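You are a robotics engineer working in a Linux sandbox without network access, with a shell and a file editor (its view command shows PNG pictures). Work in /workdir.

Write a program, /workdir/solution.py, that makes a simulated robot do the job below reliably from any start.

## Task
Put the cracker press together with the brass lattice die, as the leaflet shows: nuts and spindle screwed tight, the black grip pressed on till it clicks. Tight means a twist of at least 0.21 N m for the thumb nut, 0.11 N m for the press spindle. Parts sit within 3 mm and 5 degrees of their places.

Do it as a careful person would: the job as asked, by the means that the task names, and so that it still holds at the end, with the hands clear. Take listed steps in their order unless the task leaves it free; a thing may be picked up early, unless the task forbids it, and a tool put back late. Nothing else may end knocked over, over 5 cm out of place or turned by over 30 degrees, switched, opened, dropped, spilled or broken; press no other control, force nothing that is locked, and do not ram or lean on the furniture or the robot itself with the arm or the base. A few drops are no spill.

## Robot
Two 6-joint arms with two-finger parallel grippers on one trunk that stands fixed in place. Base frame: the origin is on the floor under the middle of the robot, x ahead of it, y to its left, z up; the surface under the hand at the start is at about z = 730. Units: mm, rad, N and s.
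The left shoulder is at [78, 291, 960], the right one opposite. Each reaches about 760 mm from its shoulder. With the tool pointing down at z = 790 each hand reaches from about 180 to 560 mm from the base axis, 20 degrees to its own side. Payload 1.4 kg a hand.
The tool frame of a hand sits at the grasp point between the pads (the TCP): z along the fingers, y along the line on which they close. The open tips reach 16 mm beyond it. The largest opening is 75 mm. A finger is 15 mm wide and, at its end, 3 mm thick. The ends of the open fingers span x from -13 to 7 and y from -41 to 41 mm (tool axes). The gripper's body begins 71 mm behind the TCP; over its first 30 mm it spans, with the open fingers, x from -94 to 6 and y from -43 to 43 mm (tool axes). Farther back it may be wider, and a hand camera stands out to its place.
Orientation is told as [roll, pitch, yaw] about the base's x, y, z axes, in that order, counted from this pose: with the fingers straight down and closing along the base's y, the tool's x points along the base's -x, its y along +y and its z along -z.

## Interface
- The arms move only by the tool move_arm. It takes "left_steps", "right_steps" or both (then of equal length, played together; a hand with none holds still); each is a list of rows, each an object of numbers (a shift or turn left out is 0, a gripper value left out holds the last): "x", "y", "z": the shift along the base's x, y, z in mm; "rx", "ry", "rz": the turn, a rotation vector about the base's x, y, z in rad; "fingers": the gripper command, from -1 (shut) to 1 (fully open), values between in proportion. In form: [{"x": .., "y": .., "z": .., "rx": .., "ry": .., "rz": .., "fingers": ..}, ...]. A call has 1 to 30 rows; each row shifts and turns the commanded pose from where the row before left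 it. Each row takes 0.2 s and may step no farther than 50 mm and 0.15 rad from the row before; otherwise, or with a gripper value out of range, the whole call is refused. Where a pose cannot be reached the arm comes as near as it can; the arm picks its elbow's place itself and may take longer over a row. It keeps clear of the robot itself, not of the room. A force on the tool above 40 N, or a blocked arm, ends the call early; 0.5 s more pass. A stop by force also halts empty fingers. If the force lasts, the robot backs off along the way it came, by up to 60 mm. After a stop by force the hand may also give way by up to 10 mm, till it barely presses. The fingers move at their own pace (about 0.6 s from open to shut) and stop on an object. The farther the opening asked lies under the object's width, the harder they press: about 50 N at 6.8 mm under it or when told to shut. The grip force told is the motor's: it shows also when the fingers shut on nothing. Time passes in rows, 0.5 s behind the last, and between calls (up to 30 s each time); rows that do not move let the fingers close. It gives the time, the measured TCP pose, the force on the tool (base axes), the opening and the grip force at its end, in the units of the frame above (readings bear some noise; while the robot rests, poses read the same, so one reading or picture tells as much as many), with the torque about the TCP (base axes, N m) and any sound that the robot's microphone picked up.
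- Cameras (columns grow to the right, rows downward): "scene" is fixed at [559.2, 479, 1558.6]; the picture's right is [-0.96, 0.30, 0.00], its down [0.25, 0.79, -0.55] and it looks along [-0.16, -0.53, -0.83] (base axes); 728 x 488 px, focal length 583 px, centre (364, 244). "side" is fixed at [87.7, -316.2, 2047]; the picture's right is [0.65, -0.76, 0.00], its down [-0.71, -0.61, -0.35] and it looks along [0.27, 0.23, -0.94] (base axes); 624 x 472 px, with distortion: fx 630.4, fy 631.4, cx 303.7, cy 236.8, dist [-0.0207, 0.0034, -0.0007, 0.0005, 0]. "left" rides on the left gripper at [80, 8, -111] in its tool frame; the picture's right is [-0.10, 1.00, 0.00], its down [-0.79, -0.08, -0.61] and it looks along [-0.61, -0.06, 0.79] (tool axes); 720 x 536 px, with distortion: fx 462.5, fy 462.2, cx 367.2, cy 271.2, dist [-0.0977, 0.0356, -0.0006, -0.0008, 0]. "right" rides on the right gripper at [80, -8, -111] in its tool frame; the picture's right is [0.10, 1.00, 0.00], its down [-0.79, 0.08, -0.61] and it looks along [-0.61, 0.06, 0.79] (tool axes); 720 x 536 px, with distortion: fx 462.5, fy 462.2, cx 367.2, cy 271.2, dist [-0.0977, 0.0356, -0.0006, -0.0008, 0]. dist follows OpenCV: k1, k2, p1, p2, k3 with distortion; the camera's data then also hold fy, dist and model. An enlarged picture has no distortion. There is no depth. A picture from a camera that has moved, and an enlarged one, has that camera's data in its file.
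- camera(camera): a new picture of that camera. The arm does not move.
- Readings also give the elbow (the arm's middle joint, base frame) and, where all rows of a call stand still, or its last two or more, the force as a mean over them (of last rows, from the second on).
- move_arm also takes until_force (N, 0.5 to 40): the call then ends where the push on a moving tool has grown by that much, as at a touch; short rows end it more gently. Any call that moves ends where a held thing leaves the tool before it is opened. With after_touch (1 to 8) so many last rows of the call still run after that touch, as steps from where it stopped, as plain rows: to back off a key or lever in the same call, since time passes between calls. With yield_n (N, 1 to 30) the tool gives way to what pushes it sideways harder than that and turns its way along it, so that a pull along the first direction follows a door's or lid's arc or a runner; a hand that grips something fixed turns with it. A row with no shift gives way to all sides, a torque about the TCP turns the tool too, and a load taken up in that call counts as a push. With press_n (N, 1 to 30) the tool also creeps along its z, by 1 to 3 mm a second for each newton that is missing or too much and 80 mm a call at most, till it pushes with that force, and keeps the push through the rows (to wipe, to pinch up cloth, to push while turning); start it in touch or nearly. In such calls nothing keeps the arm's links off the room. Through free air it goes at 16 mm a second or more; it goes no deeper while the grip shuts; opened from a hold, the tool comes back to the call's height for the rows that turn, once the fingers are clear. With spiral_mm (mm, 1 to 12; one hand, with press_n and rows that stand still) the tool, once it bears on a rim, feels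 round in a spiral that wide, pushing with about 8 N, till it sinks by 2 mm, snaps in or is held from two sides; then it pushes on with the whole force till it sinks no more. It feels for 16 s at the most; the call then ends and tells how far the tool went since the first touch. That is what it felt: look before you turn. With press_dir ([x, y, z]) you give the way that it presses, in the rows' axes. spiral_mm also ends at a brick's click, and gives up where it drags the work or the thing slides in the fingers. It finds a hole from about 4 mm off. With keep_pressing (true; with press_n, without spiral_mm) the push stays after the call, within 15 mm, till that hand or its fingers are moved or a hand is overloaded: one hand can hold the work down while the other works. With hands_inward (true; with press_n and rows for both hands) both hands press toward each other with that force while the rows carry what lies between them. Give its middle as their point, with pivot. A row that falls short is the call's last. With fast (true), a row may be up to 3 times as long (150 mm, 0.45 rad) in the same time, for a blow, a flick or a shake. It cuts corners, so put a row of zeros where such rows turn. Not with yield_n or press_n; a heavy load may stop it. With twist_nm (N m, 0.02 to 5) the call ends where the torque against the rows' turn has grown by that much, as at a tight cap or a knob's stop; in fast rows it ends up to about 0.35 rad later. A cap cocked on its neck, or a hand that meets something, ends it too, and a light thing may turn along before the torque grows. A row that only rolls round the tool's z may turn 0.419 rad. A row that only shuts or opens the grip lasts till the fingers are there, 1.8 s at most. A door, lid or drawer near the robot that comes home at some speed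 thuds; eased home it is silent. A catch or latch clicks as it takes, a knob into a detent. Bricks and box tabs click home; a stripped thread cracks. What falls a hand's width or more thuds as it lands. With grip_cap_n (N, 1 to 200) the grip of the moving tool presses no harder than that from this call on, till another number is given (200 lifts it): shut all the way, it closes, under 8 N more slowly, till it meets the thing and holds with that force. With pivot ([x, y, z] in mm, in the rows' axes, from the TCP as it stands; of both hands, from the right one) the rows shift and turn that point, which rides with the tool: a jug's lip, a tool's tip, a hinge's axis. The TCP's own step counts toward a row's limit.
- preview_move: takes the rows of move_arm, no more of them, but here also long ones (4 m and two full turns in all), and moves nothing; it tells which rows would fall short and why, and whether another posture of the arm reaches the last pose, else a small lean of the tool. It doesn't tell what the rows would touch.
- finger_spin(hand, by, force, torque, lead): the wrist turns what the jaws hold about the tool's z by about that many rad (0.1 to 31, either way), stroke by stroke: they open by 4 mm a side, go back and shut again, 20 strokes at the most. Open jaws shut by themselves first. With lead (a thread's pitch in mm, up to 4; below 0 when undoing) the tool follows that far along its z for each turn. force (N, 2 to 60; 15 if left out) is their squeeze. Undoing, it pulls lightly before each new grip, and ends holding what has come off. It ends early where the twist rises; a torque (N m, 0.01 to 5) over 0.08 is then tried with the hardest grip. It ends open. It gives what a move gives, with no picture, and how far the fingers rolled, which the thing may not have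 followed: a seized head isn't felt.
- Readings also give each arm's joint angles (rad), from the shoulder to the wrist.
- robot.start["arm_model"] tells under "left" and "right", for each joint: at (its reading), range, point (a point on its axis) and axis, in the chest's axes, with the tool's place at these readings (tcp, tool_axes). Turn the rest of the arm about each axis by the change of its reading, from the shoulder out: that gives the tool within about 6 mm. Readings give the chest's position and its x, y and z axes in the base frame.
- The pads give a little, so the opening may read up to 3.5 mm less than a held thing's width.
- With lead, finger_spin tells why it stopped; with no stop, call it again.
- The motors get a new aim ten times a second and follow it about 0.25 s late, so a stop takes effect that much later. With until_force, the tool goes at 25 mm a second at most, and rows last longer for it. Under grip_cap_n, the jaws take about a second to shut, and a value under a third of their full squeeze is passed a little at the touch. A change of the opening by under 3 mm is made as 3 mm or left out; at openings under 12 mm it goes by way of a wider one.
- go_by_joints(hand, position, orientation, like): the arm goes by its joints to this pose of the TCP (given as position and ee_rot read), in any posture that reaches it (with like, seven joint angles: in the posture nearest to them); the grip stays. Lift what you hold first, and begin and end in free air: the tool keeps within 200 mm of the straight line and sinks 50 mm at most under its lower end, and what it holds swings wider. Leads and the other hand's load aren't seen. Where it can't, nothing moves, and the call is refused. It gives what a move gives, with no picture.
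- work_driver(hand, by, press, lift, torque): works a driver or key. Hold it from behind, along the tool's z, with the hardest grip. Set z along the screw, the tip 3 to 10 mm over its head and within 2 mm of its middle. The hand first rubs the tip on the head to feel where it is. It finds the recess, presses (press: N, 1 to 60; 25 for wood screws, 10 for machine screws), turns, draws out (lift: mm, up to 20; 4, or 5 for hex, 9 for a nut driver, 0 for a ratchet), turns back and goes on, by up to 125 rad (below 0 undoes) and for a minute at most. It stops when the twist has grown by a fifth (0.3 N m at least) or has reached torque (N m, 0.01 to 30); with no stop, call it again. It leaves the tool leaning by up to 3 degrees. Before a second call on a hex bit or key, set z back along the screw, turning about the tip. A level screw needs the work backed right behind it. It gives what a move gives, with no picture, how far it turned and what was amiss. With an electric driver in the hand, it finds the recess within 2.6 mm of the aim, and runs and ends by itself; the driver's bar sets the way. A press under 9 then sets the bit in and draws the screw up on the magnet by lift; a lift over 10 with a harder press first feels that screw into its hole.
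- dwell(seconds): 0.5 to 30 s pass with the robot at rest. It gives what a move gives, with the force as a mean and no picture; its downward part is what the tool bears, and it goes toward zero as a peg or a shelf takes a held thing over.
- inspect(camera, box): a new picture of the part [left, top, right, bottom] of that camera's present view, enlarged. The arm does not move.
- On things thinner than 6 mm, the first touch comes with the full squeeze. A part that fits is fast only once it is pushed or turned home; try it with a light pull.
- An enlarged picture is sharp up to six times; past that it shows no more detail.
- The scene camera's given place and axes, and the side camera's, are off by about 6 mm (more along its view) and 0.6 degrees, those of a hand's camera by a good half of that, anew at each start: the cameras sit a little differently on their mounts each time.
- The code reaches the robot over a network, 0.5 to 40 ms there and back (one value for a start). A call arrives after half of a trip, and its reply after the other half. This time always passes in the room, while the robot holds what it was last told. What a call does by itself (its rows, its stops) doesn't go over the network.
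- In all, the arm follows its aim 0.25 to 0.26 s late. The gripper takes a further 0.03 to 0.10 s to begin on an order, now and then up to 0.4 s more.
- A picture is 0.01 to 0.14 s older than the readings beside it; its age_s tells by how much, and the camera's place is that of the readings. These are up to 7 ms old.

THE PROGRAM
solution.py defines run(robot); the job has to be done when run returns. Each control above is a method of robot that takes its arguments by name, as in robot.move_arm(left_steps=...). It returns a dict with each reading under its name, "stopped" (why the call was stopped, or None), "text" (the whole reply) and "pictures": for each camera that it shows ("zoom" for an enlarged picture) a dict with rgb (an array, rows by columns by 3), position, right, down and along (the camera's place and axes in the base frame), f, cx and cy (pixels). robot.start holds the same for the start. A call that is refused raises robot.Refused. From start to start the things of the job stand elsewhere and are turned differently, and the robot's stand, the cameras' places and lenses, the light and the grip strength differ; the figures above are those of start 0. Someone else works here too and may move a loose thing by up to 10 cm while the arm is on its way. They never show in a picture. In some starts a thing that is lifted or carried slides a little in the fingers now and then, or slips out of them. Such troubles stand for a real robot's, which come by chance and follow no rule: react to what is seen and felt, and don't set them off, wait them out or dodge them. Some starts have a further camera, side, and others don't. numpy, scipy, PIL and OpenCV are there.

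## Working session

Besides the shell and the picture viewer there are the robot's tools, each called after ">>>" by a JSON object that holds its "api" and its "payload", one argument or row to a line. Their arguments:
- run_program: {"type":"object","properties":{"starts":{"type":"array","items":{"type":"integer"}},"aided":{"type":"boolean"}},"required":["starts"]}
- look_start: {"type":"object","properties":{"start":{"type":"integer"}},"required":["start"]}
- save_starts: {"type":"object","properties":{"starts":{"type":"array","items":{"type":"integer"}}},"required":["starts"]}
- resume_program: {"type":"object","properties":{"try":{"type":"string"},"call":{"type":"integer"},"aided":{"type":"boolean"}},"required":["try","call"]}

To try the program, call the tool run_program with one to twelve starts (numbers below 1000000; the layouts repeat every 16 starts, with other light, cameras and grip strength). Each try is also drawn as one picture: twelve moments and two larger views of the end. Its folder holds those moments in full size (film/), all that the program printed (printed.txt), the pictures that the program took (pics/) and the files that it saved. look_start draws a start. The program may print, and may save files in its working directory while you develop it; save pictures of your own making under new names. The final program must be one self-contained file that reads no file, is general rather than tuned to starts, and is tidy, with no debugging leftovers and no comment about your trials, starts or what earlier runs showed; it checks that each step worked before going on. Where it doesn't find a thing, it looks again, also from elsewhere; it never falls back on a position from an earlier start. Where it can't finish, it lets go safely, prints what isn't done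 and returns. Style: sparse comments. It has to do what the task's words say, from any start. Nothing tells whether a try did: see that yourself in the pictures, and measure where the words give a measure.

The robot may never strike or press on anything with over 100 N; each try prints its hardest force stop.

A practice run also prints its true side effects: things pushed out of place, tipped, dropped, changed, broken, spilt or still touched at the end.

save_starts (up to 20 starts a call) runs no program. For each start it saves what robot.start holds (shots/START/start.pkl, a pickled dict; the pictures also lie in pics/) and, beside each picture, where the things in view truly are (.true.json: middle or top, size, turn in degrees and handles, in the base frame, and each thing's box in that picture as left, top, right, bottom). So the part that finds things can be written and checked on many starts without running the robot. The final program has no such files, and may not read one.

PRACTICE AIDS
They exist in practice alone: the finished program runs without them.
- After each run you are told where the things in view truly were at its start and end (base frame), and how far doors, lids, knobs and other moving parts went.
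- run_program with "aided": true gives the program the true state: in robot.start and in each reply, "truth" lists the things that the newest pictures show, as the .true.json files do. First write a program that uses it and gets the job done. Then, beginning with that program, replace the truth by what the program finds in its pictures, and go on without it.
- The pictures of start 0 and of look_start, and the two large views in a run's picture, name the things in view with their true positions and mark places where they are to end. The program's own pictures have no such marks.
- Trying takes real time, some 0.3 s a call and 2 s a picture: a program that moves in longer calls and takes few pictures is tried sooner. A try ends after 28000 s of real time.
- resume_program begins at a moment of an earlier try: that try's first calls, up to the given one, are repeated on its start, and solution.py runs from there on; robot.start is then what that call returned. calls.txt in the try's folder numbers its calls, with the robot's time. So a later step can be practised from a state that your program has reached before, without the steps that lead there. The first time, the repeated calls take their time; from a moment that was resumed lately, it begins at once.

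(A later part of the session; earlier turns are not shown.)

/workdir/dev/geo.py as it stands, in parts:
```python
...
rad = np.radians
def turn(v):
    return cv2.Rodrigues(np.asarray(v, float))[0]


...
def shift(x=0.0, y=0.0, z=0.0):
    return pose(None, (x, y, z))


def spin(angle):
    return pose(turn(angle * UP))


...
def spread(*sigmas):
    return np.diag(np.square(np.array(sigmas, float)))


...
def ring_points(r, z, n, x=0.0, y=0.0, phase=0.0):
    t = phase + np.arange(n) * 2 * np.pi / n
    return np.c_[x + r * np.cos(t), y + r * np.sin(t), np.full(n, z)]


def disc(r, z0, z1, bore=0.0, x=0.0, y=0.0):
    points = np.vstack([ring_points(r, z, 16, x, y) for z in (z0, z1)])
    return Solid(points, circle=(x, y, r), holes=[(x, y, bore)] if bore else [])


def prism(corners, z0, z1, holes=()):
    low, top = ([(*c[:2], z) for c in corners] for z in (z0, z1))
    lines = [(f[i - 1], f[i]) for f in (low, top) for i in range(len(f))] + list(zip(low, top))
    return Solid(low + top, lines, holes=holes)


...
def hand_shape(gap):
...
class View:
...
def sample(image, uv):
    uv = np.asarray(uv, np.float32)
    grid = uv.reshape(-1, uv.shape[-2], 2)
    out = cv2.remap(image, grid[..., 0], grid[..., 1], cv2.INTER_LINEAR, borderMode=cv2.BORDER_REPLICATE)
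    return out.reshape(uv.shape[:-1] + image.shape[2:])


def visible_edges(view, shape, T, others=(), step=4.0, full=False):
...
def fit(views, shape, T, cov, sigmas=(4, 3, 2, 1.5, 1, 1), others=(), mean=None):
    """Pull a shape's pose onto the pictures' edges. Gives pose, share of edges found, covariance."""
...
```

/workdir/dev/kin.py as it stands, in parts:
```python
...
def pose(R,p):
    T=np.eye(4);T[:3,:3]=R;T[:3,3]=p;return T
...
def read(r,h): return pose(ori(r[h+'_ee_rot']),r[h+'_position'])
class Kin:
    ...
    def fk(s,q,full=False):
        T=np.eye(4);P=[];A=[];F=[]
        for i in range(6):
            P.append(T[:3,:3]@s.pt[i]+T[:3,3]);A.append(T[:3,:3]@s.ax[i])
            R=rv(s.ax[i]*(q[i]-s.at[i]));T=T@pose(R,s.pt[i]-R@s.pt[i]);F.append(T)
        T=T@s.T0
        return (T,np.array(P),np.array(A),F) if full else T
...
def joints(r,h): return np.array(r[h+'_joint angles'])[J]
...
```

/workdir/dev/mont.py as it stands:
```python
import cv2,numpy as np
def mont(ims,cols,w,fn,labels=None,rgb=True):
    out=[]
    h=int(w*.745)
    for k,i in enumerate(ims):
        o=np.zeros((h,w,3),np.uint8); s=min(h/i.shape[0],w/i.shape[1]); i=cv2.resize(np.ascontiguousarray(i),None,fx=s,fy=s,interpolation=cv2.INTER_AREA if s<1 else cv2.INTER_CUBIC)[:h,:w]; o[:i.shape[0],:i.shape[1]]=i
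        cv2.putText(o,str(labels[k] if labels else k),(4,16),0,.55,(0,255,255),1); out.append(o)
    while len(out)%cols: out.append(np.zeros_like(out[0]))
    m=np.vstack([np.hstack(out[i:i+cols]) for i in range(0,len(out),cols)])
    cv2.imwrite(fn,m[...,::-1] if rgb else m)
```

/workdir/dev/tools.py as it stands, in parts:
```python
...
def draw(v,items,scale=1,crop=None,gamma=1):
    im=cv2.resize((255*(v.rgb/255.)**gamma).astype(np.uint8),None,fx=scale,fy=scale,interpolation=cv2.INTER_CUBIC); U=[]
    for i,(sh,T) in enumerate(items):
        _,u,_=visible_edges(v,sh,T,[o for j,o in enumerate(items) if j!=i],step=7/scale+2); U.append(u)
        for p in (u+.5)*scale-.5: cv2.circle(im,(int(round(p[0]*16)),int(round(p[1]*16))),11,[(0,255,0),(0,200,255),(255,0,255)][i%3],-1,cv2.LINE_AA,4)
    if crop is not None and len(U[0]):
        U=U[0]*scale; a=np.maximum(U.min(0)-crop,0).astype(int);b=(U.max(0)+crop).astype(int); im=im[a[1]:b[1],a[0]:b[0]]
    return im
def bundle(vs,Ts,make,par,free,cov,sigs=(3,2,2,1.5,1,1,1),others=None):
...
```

```bash
cd /workdir; d=$(ls -d runs/* | tail -1); cat $d/log.txt | tr '\n' ';'; python3 -c "
import sys,pickle; sys.path.insert(0,'dev')
from mont import *
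L=pickle.load(open('$d/log.pkl','rb'))['log']
g=lambda i:(255*(i/255.)**.8).astype(np.uint8)
mont([g(l['pic']['rgb']) for l in L[1::2]],6,260,'tmp/b.png')
"
```

```text
skip socket 0.6 0.45 [ 580.06 -168.46  845.85];skip press yoke 0.9 0.55 [529.67 -69.78 952.97];skip sealing ring -0.6 0.9 [358.37  84.56 793.12];skip press yoke -0.9 0.55 [529.46  14.25 952.46];
```

View /workdir/tmp/b.png

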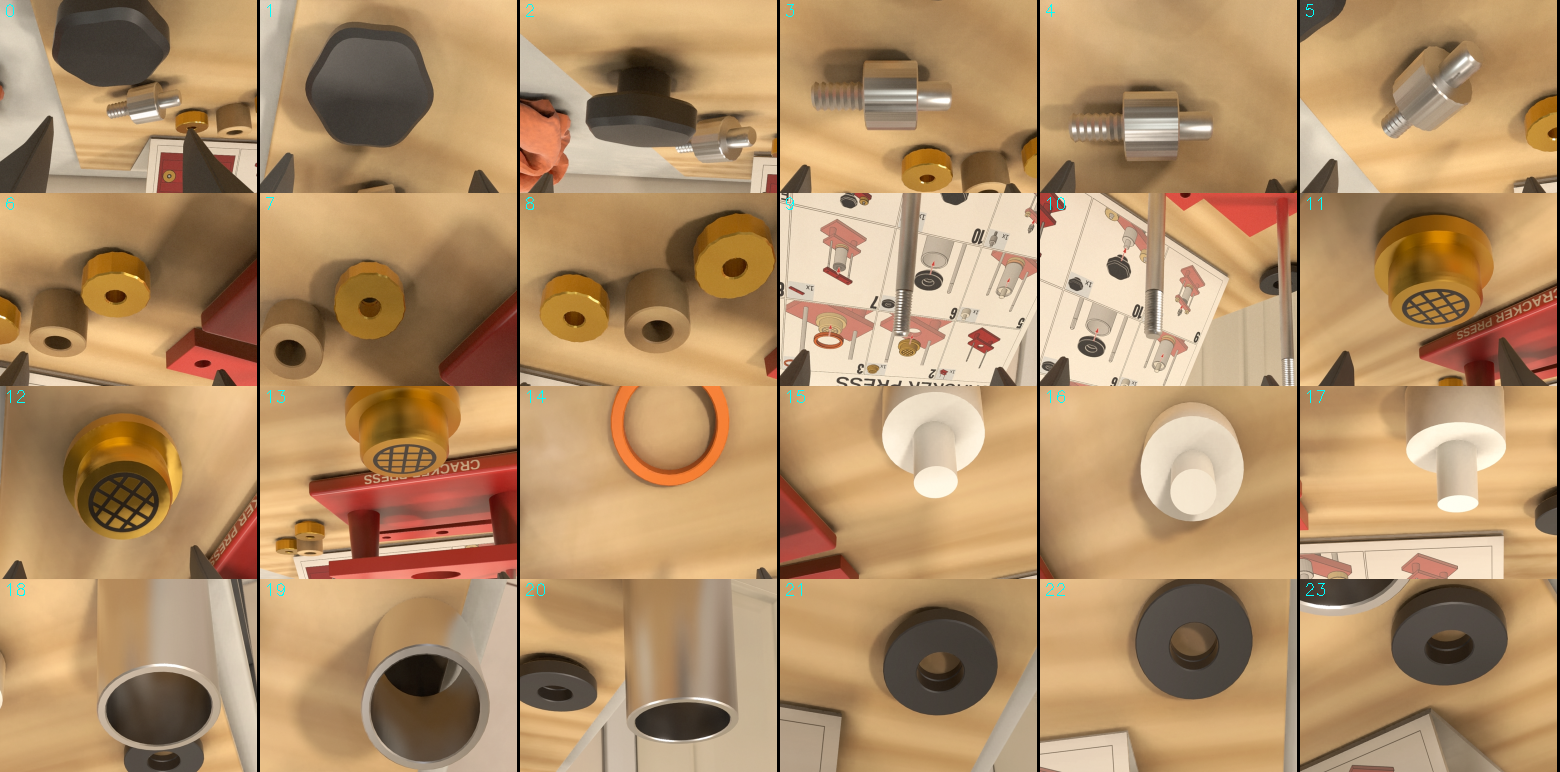

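```bash
cd /workdir; cat > tmp/t8.py <<'E'
import sys; sys.path.insert(0,'dev')
from tools import *
from kin import read,Kin,joints
D=pickle.load(open('runs/009_start8/log.pkl','rb'));L=D['log']
tr={}
for t in D['start']['truth']: tr.setdefault(t['name'],t)
X={'right':([-0.83,-0.28,0.45,2.52,-1.56,1.14],[10.88,-0.91,1.35],shift(-3.59,-2.45,3.8)),'left':([-0.29,-0.46,0.03,0.3,-1.23,0.96],[0,2.4,.9],shift(5.13,2.78,-2.3))}
def view(l):
    h=l['cam'];v=View(l['pic']);k=Kin(D['start'],h);q=joints(l['read'],h);T=read(l['read'],h);dq,b,M=X[h]
    Tt=shift(*b)@k.fk(q+rad(dq))@inv(k.fk(q))@T; v.T=Tt@M@inv(T)@v.T; v.covers=[(hand_shape(75),Tt)]; return v
def flow(v,blur):
    gx=cv2.Sobel(v.tone,-1,1,0)/8;gy=cv2.Sobel(v.tone,-1,0,1)/8
    a,b,c=(gx*gx).sum(2),(gy*gy).sum(2),(gx*gy).sum(2)
    return cv2.GaussianBlur(np.dstack([a-b,2*c])/(a+b+8)[...,None],(0,0),blur)
def search(v,sh,T,reach=14):
    F=flow(v,2.5); best=(-1,)
    for dz in(-6,-3,0,3,6):
        T1=shift(*(dz*v.T[:3,2]))@T
        Xs,uv,n=visible_edges(v,sh,T1,step=8); s=v.f[0]/norm(T[:3,3]-v.eye); g=np.arange(-reach*s,reach*s,3); G=np.stack(np.meshgrid(g,g),-1).reshape(-1,2)
        o=np.c_[n[:,0]**2-n[:,1]**2,2*n[:,0]*n[:,1]]
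        sc=(sample(F,G[:,None]+uv)*o).sum(2).mean(1); i=sc.argmax()
        if sc[i]>best[0]: best=(sc[i],shift(*(v.T[:3,:2]@G[i]/s))@T1)
    return best[1]
def hexa(R,z0,z1,ph=0): return prism(ring_points(R,0,6,phase=ph),z0,z1)
mk={
'lattice die':(lambda r,z0,z1,rb,h,rp:[disc(r,z0,z1),disc(rb,z1,h),disc(rp,h-.01,h+.01)],dict(r=29,z0=8,z1=14,rb=22,h=34,rp=17),['z0','z1','rb','rp']),
'sealing ring':(lambda r,h,b:[disc(r,0,h,b)],dict(r=29,h=8,b=23),['b']),
'piston':(lambda r,z,rs,h:[disc(r,0,z),disc(rs,z,h)],dict(r=22,z=25,rs=8,h=50),['z','rs']),
'press barrel':(lambda r,h,b:[disc(r,0,h,b)],dict(r=27,h=80,b=23),['b']),
'barrel collar':(lambda r,z,h,b:[disc(r,z,h,b),disc(22,0,z,b)],dict(r=29,z=6,h=15,b=12),['z','b']),
'thumb nut':(lambda r,h,b:[disc(r,0,h,b)],dict(r=14.7,h=14,b=5),['h','b']),
'socket':(lambda r,h,b:[disc(r,0,h,b)],dict(r=14,h=22,b=6.5),['r','b']),
'hand grip':(lambda R,z0,h,rs:[hexa(R,z0,h),disc(rs,0,z0)],dict(R=28,z0=16,h=28,rs=12),['z0','rs','R']),
'press spindle':(lambda r,a,b,rt,rp,z0,z1:[disc(r,a,b),disc(rt,z0,a),disc(rp,b,z1)],dict(r=14,a=-7,b=14,rt=6,rp=6,z0=-29,z1=29),['a','b','rt','rp','z1']),
}
ims=[]
for name,(make,par,free) in mk.items():
    vs=[view(l) for l in L if l['tag']==name]
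    if name=='socket': T=shift(565,-185,742)
    elif name=='press spindle': T=shift(*tr[name]['centre'])@spin(rad(tr[name]['yaw']+90))@pose(turn([0,np.pi/2,0]))
    else: T=shift(*tr[name]['centre'][:2],742)@spin(rad(tr[name]['yaw']))
    if name=='press spindle':
        c=[shift(*tr[name]['centre'])@spin(rad(tr[name]['yaw']+a))@pose(turn([0,np.pi/2,0])) for a in(0,90,180,270)]
        T=max(c,key=lambda T:fit(vs[:1],make(**par),search(vs[0],make(**par),T),spread(3,3,3,.03,.03,.03))[1]); print(T[:3,2],tr[name])
    if name=='hand grip':
        T=max([T@spin(a) for a in rad([0,15,30,45])],key=lambda T:fit(vs[1:2],make(**par),search(vs[1],make(**par),T),spread(3,3,3,.01,.01,.1))[1])
    Ts=[search(v,make(**par),T) for v in vs]
    par,Ts,res=bundle(vs,Ts,make,par,free,spread(4,4,4,.006,.006,.05),sigs=(8,6,6,4,4,3,2,2,1.5,1))
    print(name,par,res,[t[:3,3]-T[:3,3] for t in Ts],T[:3,3])
    ims+=[draw(v,[(make(**par),t)],1,15,.7) for v,t in list(zip(vs,Ts))[-1:]]
mont(ims,3,510,'tmp/a.png')
E
time python3 tmp/t8.py
```

```text
lattice die {'r': 29.0, 'z0': 5.61, 'z1': 13.67, 'rb': 22.31, 'h': 34.0, 'rp': 16.9} [0.46 0.51 0.43] [array([ 0.67, -2.17,  6.17]), array([ 2.29, -5.87, -2.01]), array([ 7.73, -5.3 , -1.6 ])] [355. -20. 742.]
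sealing ring {'r': 29.0, 'h': 8.0, 'b': 23.21} [0.7] [array([-1.86, -0.6 ,  2.58])] [338. 108. 742.]
piston {'r': 22.0, 'z': 25.95, 'rs': 9.02, 'h': 50.0} [0.87 0.84 0.83] [array([-0.15,  0.19,  1.51]), array([-2.95,  0.98,  3.92]), array([ 0.04, -1.97, -0.41])] [469. 150. 742.]
press barrel {'r': 27.0, 'h': 80.0, 'b': 22.91} [0.81 0.72 0.72] [array([-1.15,  1.52, -1.02]), array([-3.92, -0.13,  1.54]), array([-0.05, -1.36, -1.38])] [463. 265. 742.]
barrel collar {'r': 29.0, 'z': 5.91, 'h': 15.0, 'b': 11.97} [0.68 0.73 0.72] [array([-0.2 ,  1.16,  0.79]), array([-2.18,  0.24,  1.94]), array([ 0.29,  2.05, -1.7 ])] [587. 231. 742.]
thumb nut {'r': 14.7, 'h': 11.86, 'b': 4.77} [0.44 0.46] [array([3.52, 0.53, 2.66]), array([ 0.32, -1.48,  5.81])] [ 531. -158.  742.]
socket {'r': 14.2, 'h': 22.0, 'b': 6.6} [0.79] [array([2.65, 9.68, 0.51])] [ 565. -185.  742.]
hand grip {'R': 27.97, 'z0': 14.9, 'h': 28.0, 'rs': 12.6} [0.42 0.31 0.33] [array([-2.66, -1.64,  2.72]), array([-3.94, -0.32,  6.9 ]), array([-2.74,  1.41,  2.68])] [ 464. -290.  742.]
[-0.52  0.86  0.  ] {'name': 'press spindle', 'centre': [537.0, -262.0, 756.0], 'size': [28.0, 28.0, 58.0], 'yaw': -59.0, 'tilt': 90, 'foot_top_z': [742.0, 770.0]}
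press spindle {'r': 14.0, 'a': -8.02, 'b': 13.0, 'rt': 5.88, 'rp': 5.96, 'z0': -29.0, 'z1': 27.79} [0.62 0.62 0.49] [array([-0.18, -0.92,  1.85]), array([ 3.61, -0.66,  6.56]), array([-0.17,  1.63,  2.16])] [ 537. -262.  756.]
real	0m5.376s
user	0m5.567s
sys	0m0.231s
```

View /workdir/tmp/a.png

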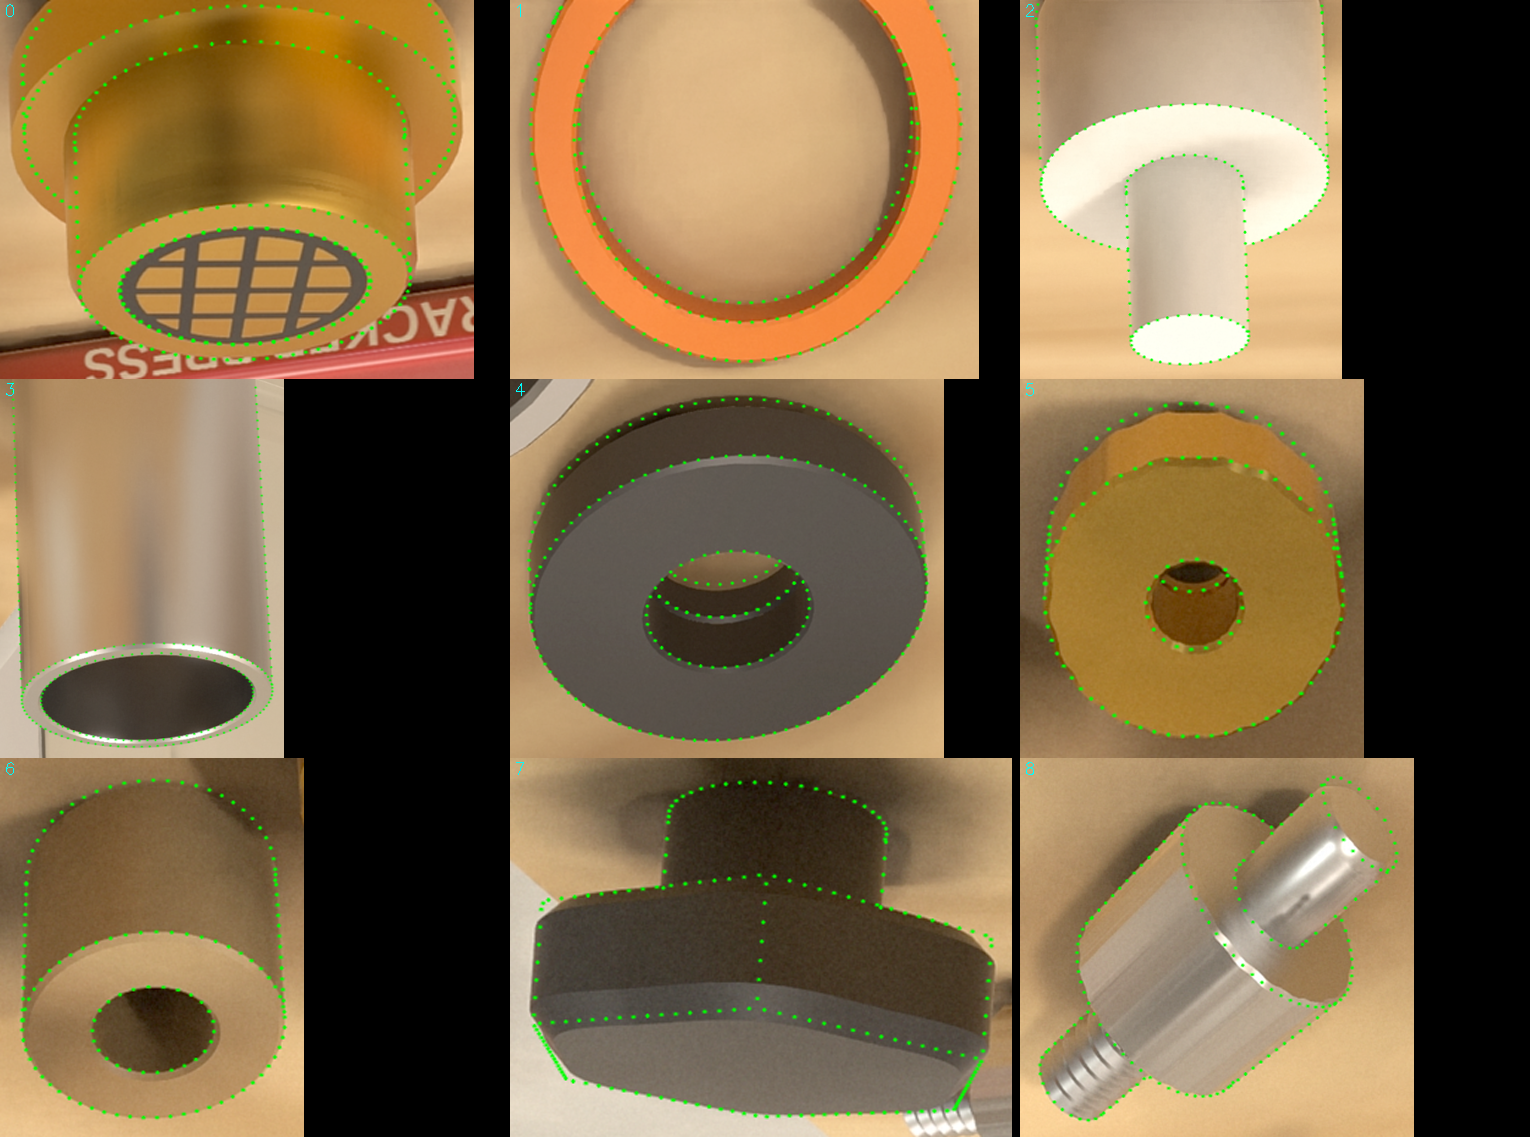

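```bash
cd /workdir; ls; ls dev dev/tmp tmp 2>/dev/null; wc -l dev/*.py; ls runs
```

```text
dev
pics
runs
shots
solution.py
start0
tmp
dev:
__pycache__
geo.py
kin.py
mont.py
rob.py
tools.py
vis.py

tmp:
a.png
b.png
ba.pkl
m0.png
m1.png
m2.png
m3.png
t1.py
t2.py
t3.py
t4.py
t5.py
t6.py
t7.py
t8.py
  329 dev/geo.py
   41 dev/kin.py
   10 dev/mont.py
   41 dev/rob.py
   27 dev/tools.py
  154 dev/vis.py
  602 total
002_start13
003_start0
004_start8
005_start8
006_start8
007_start8
008_start8
009_start8
```

```bash
cd /workdir; cat dev/geo.py; cat dev/kin.py
```

```text
import copy

import cv2
import numpy as np
from numpy.linalg import inv, norm
from scipy.spatial import ConvexHull
from scipy.spatial.transform import Rotation

# ---------------------------------------------------------------- poses

DOWN = np.diag([-1.0, 1.0, -1.0])
UP = np.array([0.0, 0.0, 1.0])
rad = np.radians


def turn(v):
    return cv2.Rodrigues(np.asarray(v, float))[0]


def rotvec(R):
    return Rotation.from_matrix(R).as_rotvec()


def pose(R=None, p=(0, 0, 0)):
    T = np.eye(4)
    if R is not None:
        T[:3, :3] = R
    T[:3, 3] = p
    return T


def shift(x=0.0, y=0.0, z=0.0):
    return pose(None, (x, y, z))


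def spin(angle):
    return pose(turn(angle * UP))


def apply(T, X):
    return np.asarray(X, float) @ T[:3, :3].T + T[:3, 3]


def nudge(T, d):
    return pose(turn(d[3:]) @ T[:3, :3], T[:3, 3] + d[:3])


def diff(A, B):
    return np.r_[A[:3, 3] - B[:3, 3], rotvec(A[:3, :3] @ B[:3, :3].T)]


def squared(T):
    u, _, v = np.linalg.svd(T[:3, :3])
    return pose(u @ v, T[:3, 3])


def between(a, b):
    """The smallest rotation that takes direction a to direction b."""
    w = np.cross(a, b)
    return turn(w / (norm(w) + 1e-12) * np.arctan2(norm(w), np.dot(a, b)))


def aim(heading, tilt):
    """Tool axes: fingers closing level, tilted from straight down toward the heading."""
    return turn(heading * UP) @ turn([0, -tilt, 0]) @ DOWN


def lean(T):
    return np.arccos(np.clip(T[2, 2], -1, 1))


def wrap(a, period=2 * np.pi):
    return (a + period / 2) % period - period / 2


def spread(*sigmas):
    return np.diag(np.square(np.array(sigmas, float)))


# ---------------------------------------------------------------- shapes


class Solid:
    """A convex body (cylinder about z, or polytope) with bores along z, and the edges it shows."""

    def __init__(self, points, lines=(), circle=None, holes=(), opaque=True):
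        self.points = np.array(points, float)
        self.lines, self.circle, self.holes, self.opaque = list(lines), circle, holes, opaque
        self.z = self.points[:, 2].min(), self.points[:, 2].max()
        if circle:
            self.planes = np.array([[0, 0, -1, self.z[0]], [0, 0, 1, -self.z[1]]])
        elif opaque:
            self.planes = np.unique(ConvexHull(self.points).equations.round(5), axis=0)

    def blocks(self, P, D, far, skin):
        along = D @ self.planes[:, :3].T
        t = -(P @ self.planes[:, :3].T + self.planes[:, 3] + skin) / np.where(abs(along) < 1e-9, 1e-9, along)
        a = np.maximum(np.where(along <= -1e-9, t, 0).max(1), 0)
        b = np.minimum(np.where(along > -1e-9, t, 1e9).min(1), far)
        if self.circle:
            lo, hi = tube_span(P, D, *self.circle[:2], self.circle[2] - skin)
            a, b = np.maximum(a, lo), np.minimum(b, hi)
        hit = b > a
        for x, y, r in self.holes:
            lo, hi = tube_span(P, D, x, y, r + skin)
            hit &= (lo > a) | (hi < b)
        return hit

    def distance(self, P):
        d = (P @ self.planes[:, :3].T + self.planes[:, 3]).max(1)
        if self.circle:
            e = np.hypot(P[:, 0] - self.circle[0], P[:, 1] - self.circle[1]) - self.circle[2]
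            d = np.where((d > 0) & (e > 0), np.hypot(d, e), np.maximum(d, e))
        return d


def tube_span(P, D, x, y, r):
    o = P[:, :2] - (x, y)
    a, b = (D[:, :2] ** 2).sum(1) + 1e-12, (o * D[:, :2]).sum(1)
    q = b * b - a * ((o * o).sum(1) - r * r)
    w = np.sqrt(np.maximum(q, 0))
    return np.where(q > 0, (-b - w) / a, 1e9), np.where(q > 0, (-b + w) / a, -1e9)


def ring_points(r, z, n, x=0.0, y=0.0, phase=0.0):
    t = phase + np.arange(n) * 2 * np.pi / n
    return np.c_[x + r * np.cos(t), y + r * np.sin(t), np.full(n, z)]


def disc(r, z0, z1, bore=0.0, x=0.0, y=0.0):
    points = np.vstack([ring_points(r, z, 16, x, y) for z in (z0, z1)])
    return Solid(points, circle=(x, y, r), holes=[(x, y, bore)] if bore else [])


def prism(corners, z0, z1, holes=()):
    low, top = ([(*c[:2], z) for c in corners] for z in (z0, z1))
    lines = [(f[i - 1], f[i]) for f in (low, top) for i in range(len(f))] + list(zip(low, top))
    return Solid(low + top, lines, holes=holes)


def slab(hx, hy, z0, z1, holes=(), x=0.0, y=0.0):
    return prism([(x + hx, y + hy), (x - hx, y + hy), (x - hx, y - hy), (x + hx, y - hy)], z0, z1, holes)


def wire(points):
    return Solid(points, zip(points[:-1], points[1:]), opaque=False)


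def outline(shape, eye, density, counts=None):
    """Points and tangents on the edges that a shape may show to the eye."""
    P, D = [], []

    def count(length, least):
        return counts[len(P)] if counts else max(least, int(length * density))

    for s in shape:
        lines, circles = list(s.lines), list(s.holes)
        if s.circle:
            x, y, r = s.circle
            circles.append(s.circle)
            mid = np.arctan2(eye[1] - y, eye[0] - x)
            half = np.arccos(r / max(r, np.hypot(eye[0] - x, eye[1] - y)))
            lines += [[(x + r * np.cos(t), y + r * np.sin(t), z) for z in s.z] for t in (mid - half, mid + half)]
        for a, b in np.array(lines, float).reshape(-1, 2, 3):
            n = count(norm(b - a), 1)
            P.append(a + np.outer((np.arange(n) + 0.5) / n, b - a))
            D.append(np.tile((b - a) / norm(b - a), (n, 1)))
        for x, y, r in circles:
            for z in s.z:
                n = count(2 * np.pi * r, 12)
                P.append(ring_points(r, z, n, x, y))
                D.append(ring_points(1, 0, n, phase=np.pi / 2))
    return np.vstack(P), np.vstack(D), [len(p) for p in P]


def hidden(shape, T, X, eye, skin):
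    P = apply(inv(T), X)
    D = apply(inv(T), eye) - P
    far = norm(D, axis=1)
    out = np.zeros(len(P), bool)
    for s in shape:
        if s.opaque:
            out |= s.blocks(P, D / far[:, None], far, skin)
    return out


def finger_edges(gap):
    outer = [(7, 3.9, 11), (7, 5.2, 4), (7, 6.5, -4), (7, 10.4, -18.3), (7, 15.2, -30), (7, 19.4, -40.3)]
    inner = [(3, 0, 16), (-3, 0, 16), (-5.6, 0, 14.4), (-19.7, 0, -0.2), (-32.8, 0.6, -15.2)]
    return [wire([(x, s * (gap / 2 + y), z) for x, y, z in line]) for s in (1, -1) for line in (outer, inner)]


def hand_shape(gap):
    tip = [(x, y, z) for z, t, xs in ((16, 3.3, (5, -4)), (11, 4, (7, -9)), (-5, 6.7, (7, -24))) for x in xs for y in (0, t)]
    mid = [(x, y, z) for z, t, xs in ((-5, 6.7, (7, -24)), (-42, 20.5, (7, -59))) for x in xs for y in (0, t)]
    root = [(x, y, z) for z, t, xs in ((-42, 20.5, (7, -59)), (-55, 25, (7, -94)), (-68, 25, (7, -94))) for x in xs
            for y in (0, t if x > -70 else 16)]
    fingers = [Solid([(x, s * (gap / 2 + y), z) for x, y, z in piece]) for piece in (tip, mid, root) for s in (1, -1)]
    return fingers + [slab(50, 43, -88, -60, x=-44), disc(30, -180, -88, x=-44)]


# ---------------------------------------------------------------- pictures


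class View:
    def __init__(self, picture, T=None):
        self.rgb = picture["rgb"]
        self.h, self.w = self.rgb.shape[:2]
        axes = np.array([picture[k] for k in ("right", "down", "along")]).T
        self.T = squared(pose(axes, picture["position"])) if T is None else T
        self.f = np.array([picture["f"], picture.get("fy", picture["f"])])
        self.c = np.array([picture["cx"], picture["cy"]]) - 0.5
        self.dist = np.array(picture.get("dist", np.zeros(5)), float)
        self.tone = cv2.GaussianBlur(16 * np.sqrt(self.rgb.astype(np.float32) + 8), (0, 0), 0.7)
        self.covers = []

    @property
    def eye(self):
        return self.T[:3, 3]

    def pixel(self, X):
        C = (np.asarray(X) - self.eye) @ self.T[:3, :3]
        x, y = (np.clip(C[..., i] / np.maximum(C[..., 2], 1), -1.5, 1.5) for i in (0, 1))
        k1, k2, p1, p2, k3 = self.dist
        r = x * x + y * y
        g = 1 + r * (k1 + r * (k2 + r * k3))
        return np.stack([x * g + 2 * p1 * x * y + p2 * (r + 2 * x * x),
                         y * g + p1 * (r + 2 * y * y) + 2 * p2 * x * y], -1) * self.f + self.c

    def ray(self, uv):
        K = np.array([[self.f[0], 0, self.c[0]], [0, self.f[1], self.c[1]], [0, 0, 1]])
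        n = cv2.undistortPoints(np.asarray(uv, float).reshape(-1, 1, 2), K, self.dist).reshape(-1, 2)
        return np.c_[n, np.ones(len(n))] @ self.T[:3, :3].T

    def on_level(self, uv, z):
        d = self.ray(uv)
        return self.eye + d * ((z - self.eye[2]) / d[:, 2])[:, None]

    def inside(self, uv, margin=3):
        return (uv > margin).all(-1) & (uv < (self.w - 1 - margin, self.h - 1 - margin)).all(-1)

    def showing(self, mask):
        """The same view with a mask in place of the picture."""
        v = copy.copy(self)
        v.tone = 50 * cv2.GaussianBlur(mask.astype(np.float32), (0, 0), 1)[..., None].repeat(3, 2)
        return v

    def paint(self, shape, T, scale=1.0):
        mask = np.zeros((int(self.h * scale), int(self.w * scale)), np.uint8)
        for s in shape:
            if s.opaque:
                uv = np.round(self.pixel(apply(T, s.points)) * scale * 8).astype(np.int32)
                cv2.fillConvexPoly(mask, cv2.convexHull(uv), 1, 8, 3)
        return mask

    def covered(self):
        mask = np.zeros((self.h, self.w), np.uint8)
        for shape, T in self.covers:
            mask |= self.paint(shape, T)
        return cv2.dilate(mask, np.ones((5, 5)))

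    def red(self):
        r, g, b = cv2.split(cv2.GaussianBlur(self.rgb.astype(np.float32), (0, 0), 1) + 4)
        return (r > 2.1 * g) & (b > 0.7 * g)


def sample(image, uv):
    uv = np.asarray(uv, np.float32)
    grid = uv.reshape(-1, uv.shape[-2], 2)
    out = cv2.remap(image, grid[..., 0], grid[..., 1], cv2.INTER_LINEAR, borderMode=cv2.BORDER_REPLICATE)
    return out.reshape(uv.shape[:-1] + image.shape[2:])


def visible_edges(view, shape, T, others=(), step=4.0, full=False):
    eye = apply(inv(T), view.eye)
    P, D, counts = outline(shape, eye, min(2.0, view.f[0] / norm(eye) / step))
    X = apply(T, P)
    uv = view.pixel(X)
    ok = view.inside(uv)
    ok[ok] = ~hidden(shape, T, X[ok], view.eye, 0.15)
    for other, at in [*others, *view.covers]:
        ok[ok] = ~hidden(other, at, X[ok], view.eye, -0.7)
    t = view.pixel(X[ok] + 0.1 * D[ok] @ T[:3, :3].T) - uv[ok]
    normal = np.c_[-t[:, 1], t[:, 0]] / (norm(t, axis=1)[:, None] + 1e-12)
    return (X[ok], uv[ok], normal, ok, counts) if full else (X[ok], uv[ok], normal)


def nearest_edges(view, uv, normal, sigma):
    """For each point: how far along its normal the likeliest picture edge lies, and how clear it is."""
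    reach = int(np.ceil(2.5 * sigma)) + 1
    grid = uv[:, None] + np.arange(-reach - 1, reach + 2)[None, :, None] * normal[:, None]
    side = np.c_[normal[:, 1], -normal[:, 0]][:, None]
    line = sum(sample(view.tone, grid + a * side) for a in (-1.2, 0, 1.2)) / 3
    G = norm(line[:, 2:] - line[:, :-2], axis=2) / 2
    left, mid, right = G[:, :-2], G[:, 1:-1], G[:, 2:]
    peak = (mid >= left) & (mid > right)
    off = np.arange(1 - reach, reach) + peak * 0.5 * (left - right) / np.minimum(left - 2 * mid + right, -1e-6)
    clear = peak * mid ** 2 / (mid ** 2 + 16)
    pick = np.arange(len(uv)), (clear * mid ** 0.3 * np.exp(-0.5 * (off / sigma) ** 2)).argmax(1)
    return off[pick], clear[pick]


def edge_jacobian(view, X, uv, normal, origin):
    G = np.stack([((view.pixel(X + 0.05 * e) - uv) * normal).sum(1) / 0.05 for e in np.eye(3)], 1)
    return np.c_[G, np.cross(X - origin, G)]


def fit(views, shape, T, cov, sigmas=(4, 3, 2, 1.5, 1, 1), others=(), mean=None):
    """Pull a shape's pose onto the pictures' edges. Gives pose, share of edges found, covariance."""
    mean = T if mean is None else mean
    prior = inv(cov)
    score, H = 0.0, np.zeros((6, 6))
    for sigma in sigmas:
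        rows = []
        for v in views:
            X, uv, normal = visible_edges(v, shape, T, others)
            if len(X) >= 6:
                rows.append((edge_jacobian(v, X, uv, normal, T[:3, 3]), *nearest_edges(v, uv, normal, sigma)))
        if not rows:
            return T, 0.0, cov
        A, off, clear = (np.concatenate(c) for c in zip(*rows))
        d, pull = np.zeros(6), prior @ diff(T, mean)
        for _ in range(5):
            w = clear / (1 + ((off - A @ d) / (0.6 * sigma)) ** 2) ** 2 / (2 * sigma ** 2)
            H = (A * w[:, None]).T @ A
            d = np.linalg.solve(H + prior, A.T @ (w * off) - pull)
        T = nudge(T, d)
        score = float(np.sum(clear * (abs(off - A @ d) < 1)) / (len(off) + 8))
    return T, score, inv(H + prior)
import numpy as np, pickle
from scipy.spatial.transform import Rotation as Rot
R0=np.diag([-1.,1,-1])
J=[0,1,3,4,5,6]
def rv(v): return Rot.from_rotvec(v).as_matrix()
def lg(R): return Rot.from_matrix(R).as_rotvec()
def pose(R,p):
    T=np.eye(4);T[:3,:3]=R;T[:3,3]=p;return T
def ori(rpy): return Rot.from_euler('xyz',rpy).as_matrix()@R0
def rpy(R): return Rot.from_matrix(R@R0.T).as_euler('xyz')
def aim(head,tilt,roll=0):
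    return rv([0,0,head])@rv([0,-tilt,0])@rv([0,0,roll])@R0
def read(r,h): return pose(ori(r[h+'_ee_rot']),r[h+'_position'])
class Kin:
    def __init__(s,start,h):
        m=start['arm_model'][h]; c=np.array([0,0,960.])
        s.at=np.array(m['at'])[J]; s.lim=np.array(m['range'])[J]
        s.pt=np.array(m['point'])[J]+c; s.ax=np.array(m['axis'])[J]; s.ax/=np.linalg.norm(s.ax,axis=1)[:,None]
        u,_,v=np.linalg.svd(np.array(m['tool_axes']).T)
        s.T0=pose(u@v,np.array(m['tcp'])+c)
    def fk(s,q,full=False):
        T=np.eye(4);P=[];A=[];F=[]
        for i in range(6):
            P.append(T[:3,:3]@s.pt[i]+T[:3,3]);A.append(T[:3,:3]@s.ax[i])
            R=rv(s.ax[i]*(q[i]-s.at[i]));T=T@pose(R,s.pt[i]-R@s.pt[i]);F.append(T)
        T=T@s.T0
        return (T,np.array(P),np.array(A),F) if full else T
    def jac(s,q):
        T,P,A,_=s.fk(q,True)
        return T,np.vstack([np.cross(A,T[:3,3]-P).T,A.T])
    def ik(s,G,q=None):
        q=np.array(s.at if q is None else q,float)
        W=np.array([1,1,1,200,200,200.])
        for k in range(60):
            T,Jm=s.jac(q); e=np.r_[G[:3,3]-T[:3,3],lg(G[:3,:3]@T[:3,:3].T)]*W
            if np.linalg.norm(e)<.05: break
            Jm=Jm*W[:,None]; d=np.linalg.solve(Jm.T@Jm+25*np.eye(6),Jm.T@e); d*=min(1,.3/np.abs(d).max())
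            q=np.clip(q+d,s.lim[:,0],s.lim[:,1])
        return q,np.linalg.norm(e)
def joints(r,h): return np.array(r[h+'_joint angles'])[J]
def campose(p): return pose(np.array([p['right'],p['down'],p['along']]).T,p['position'])
```

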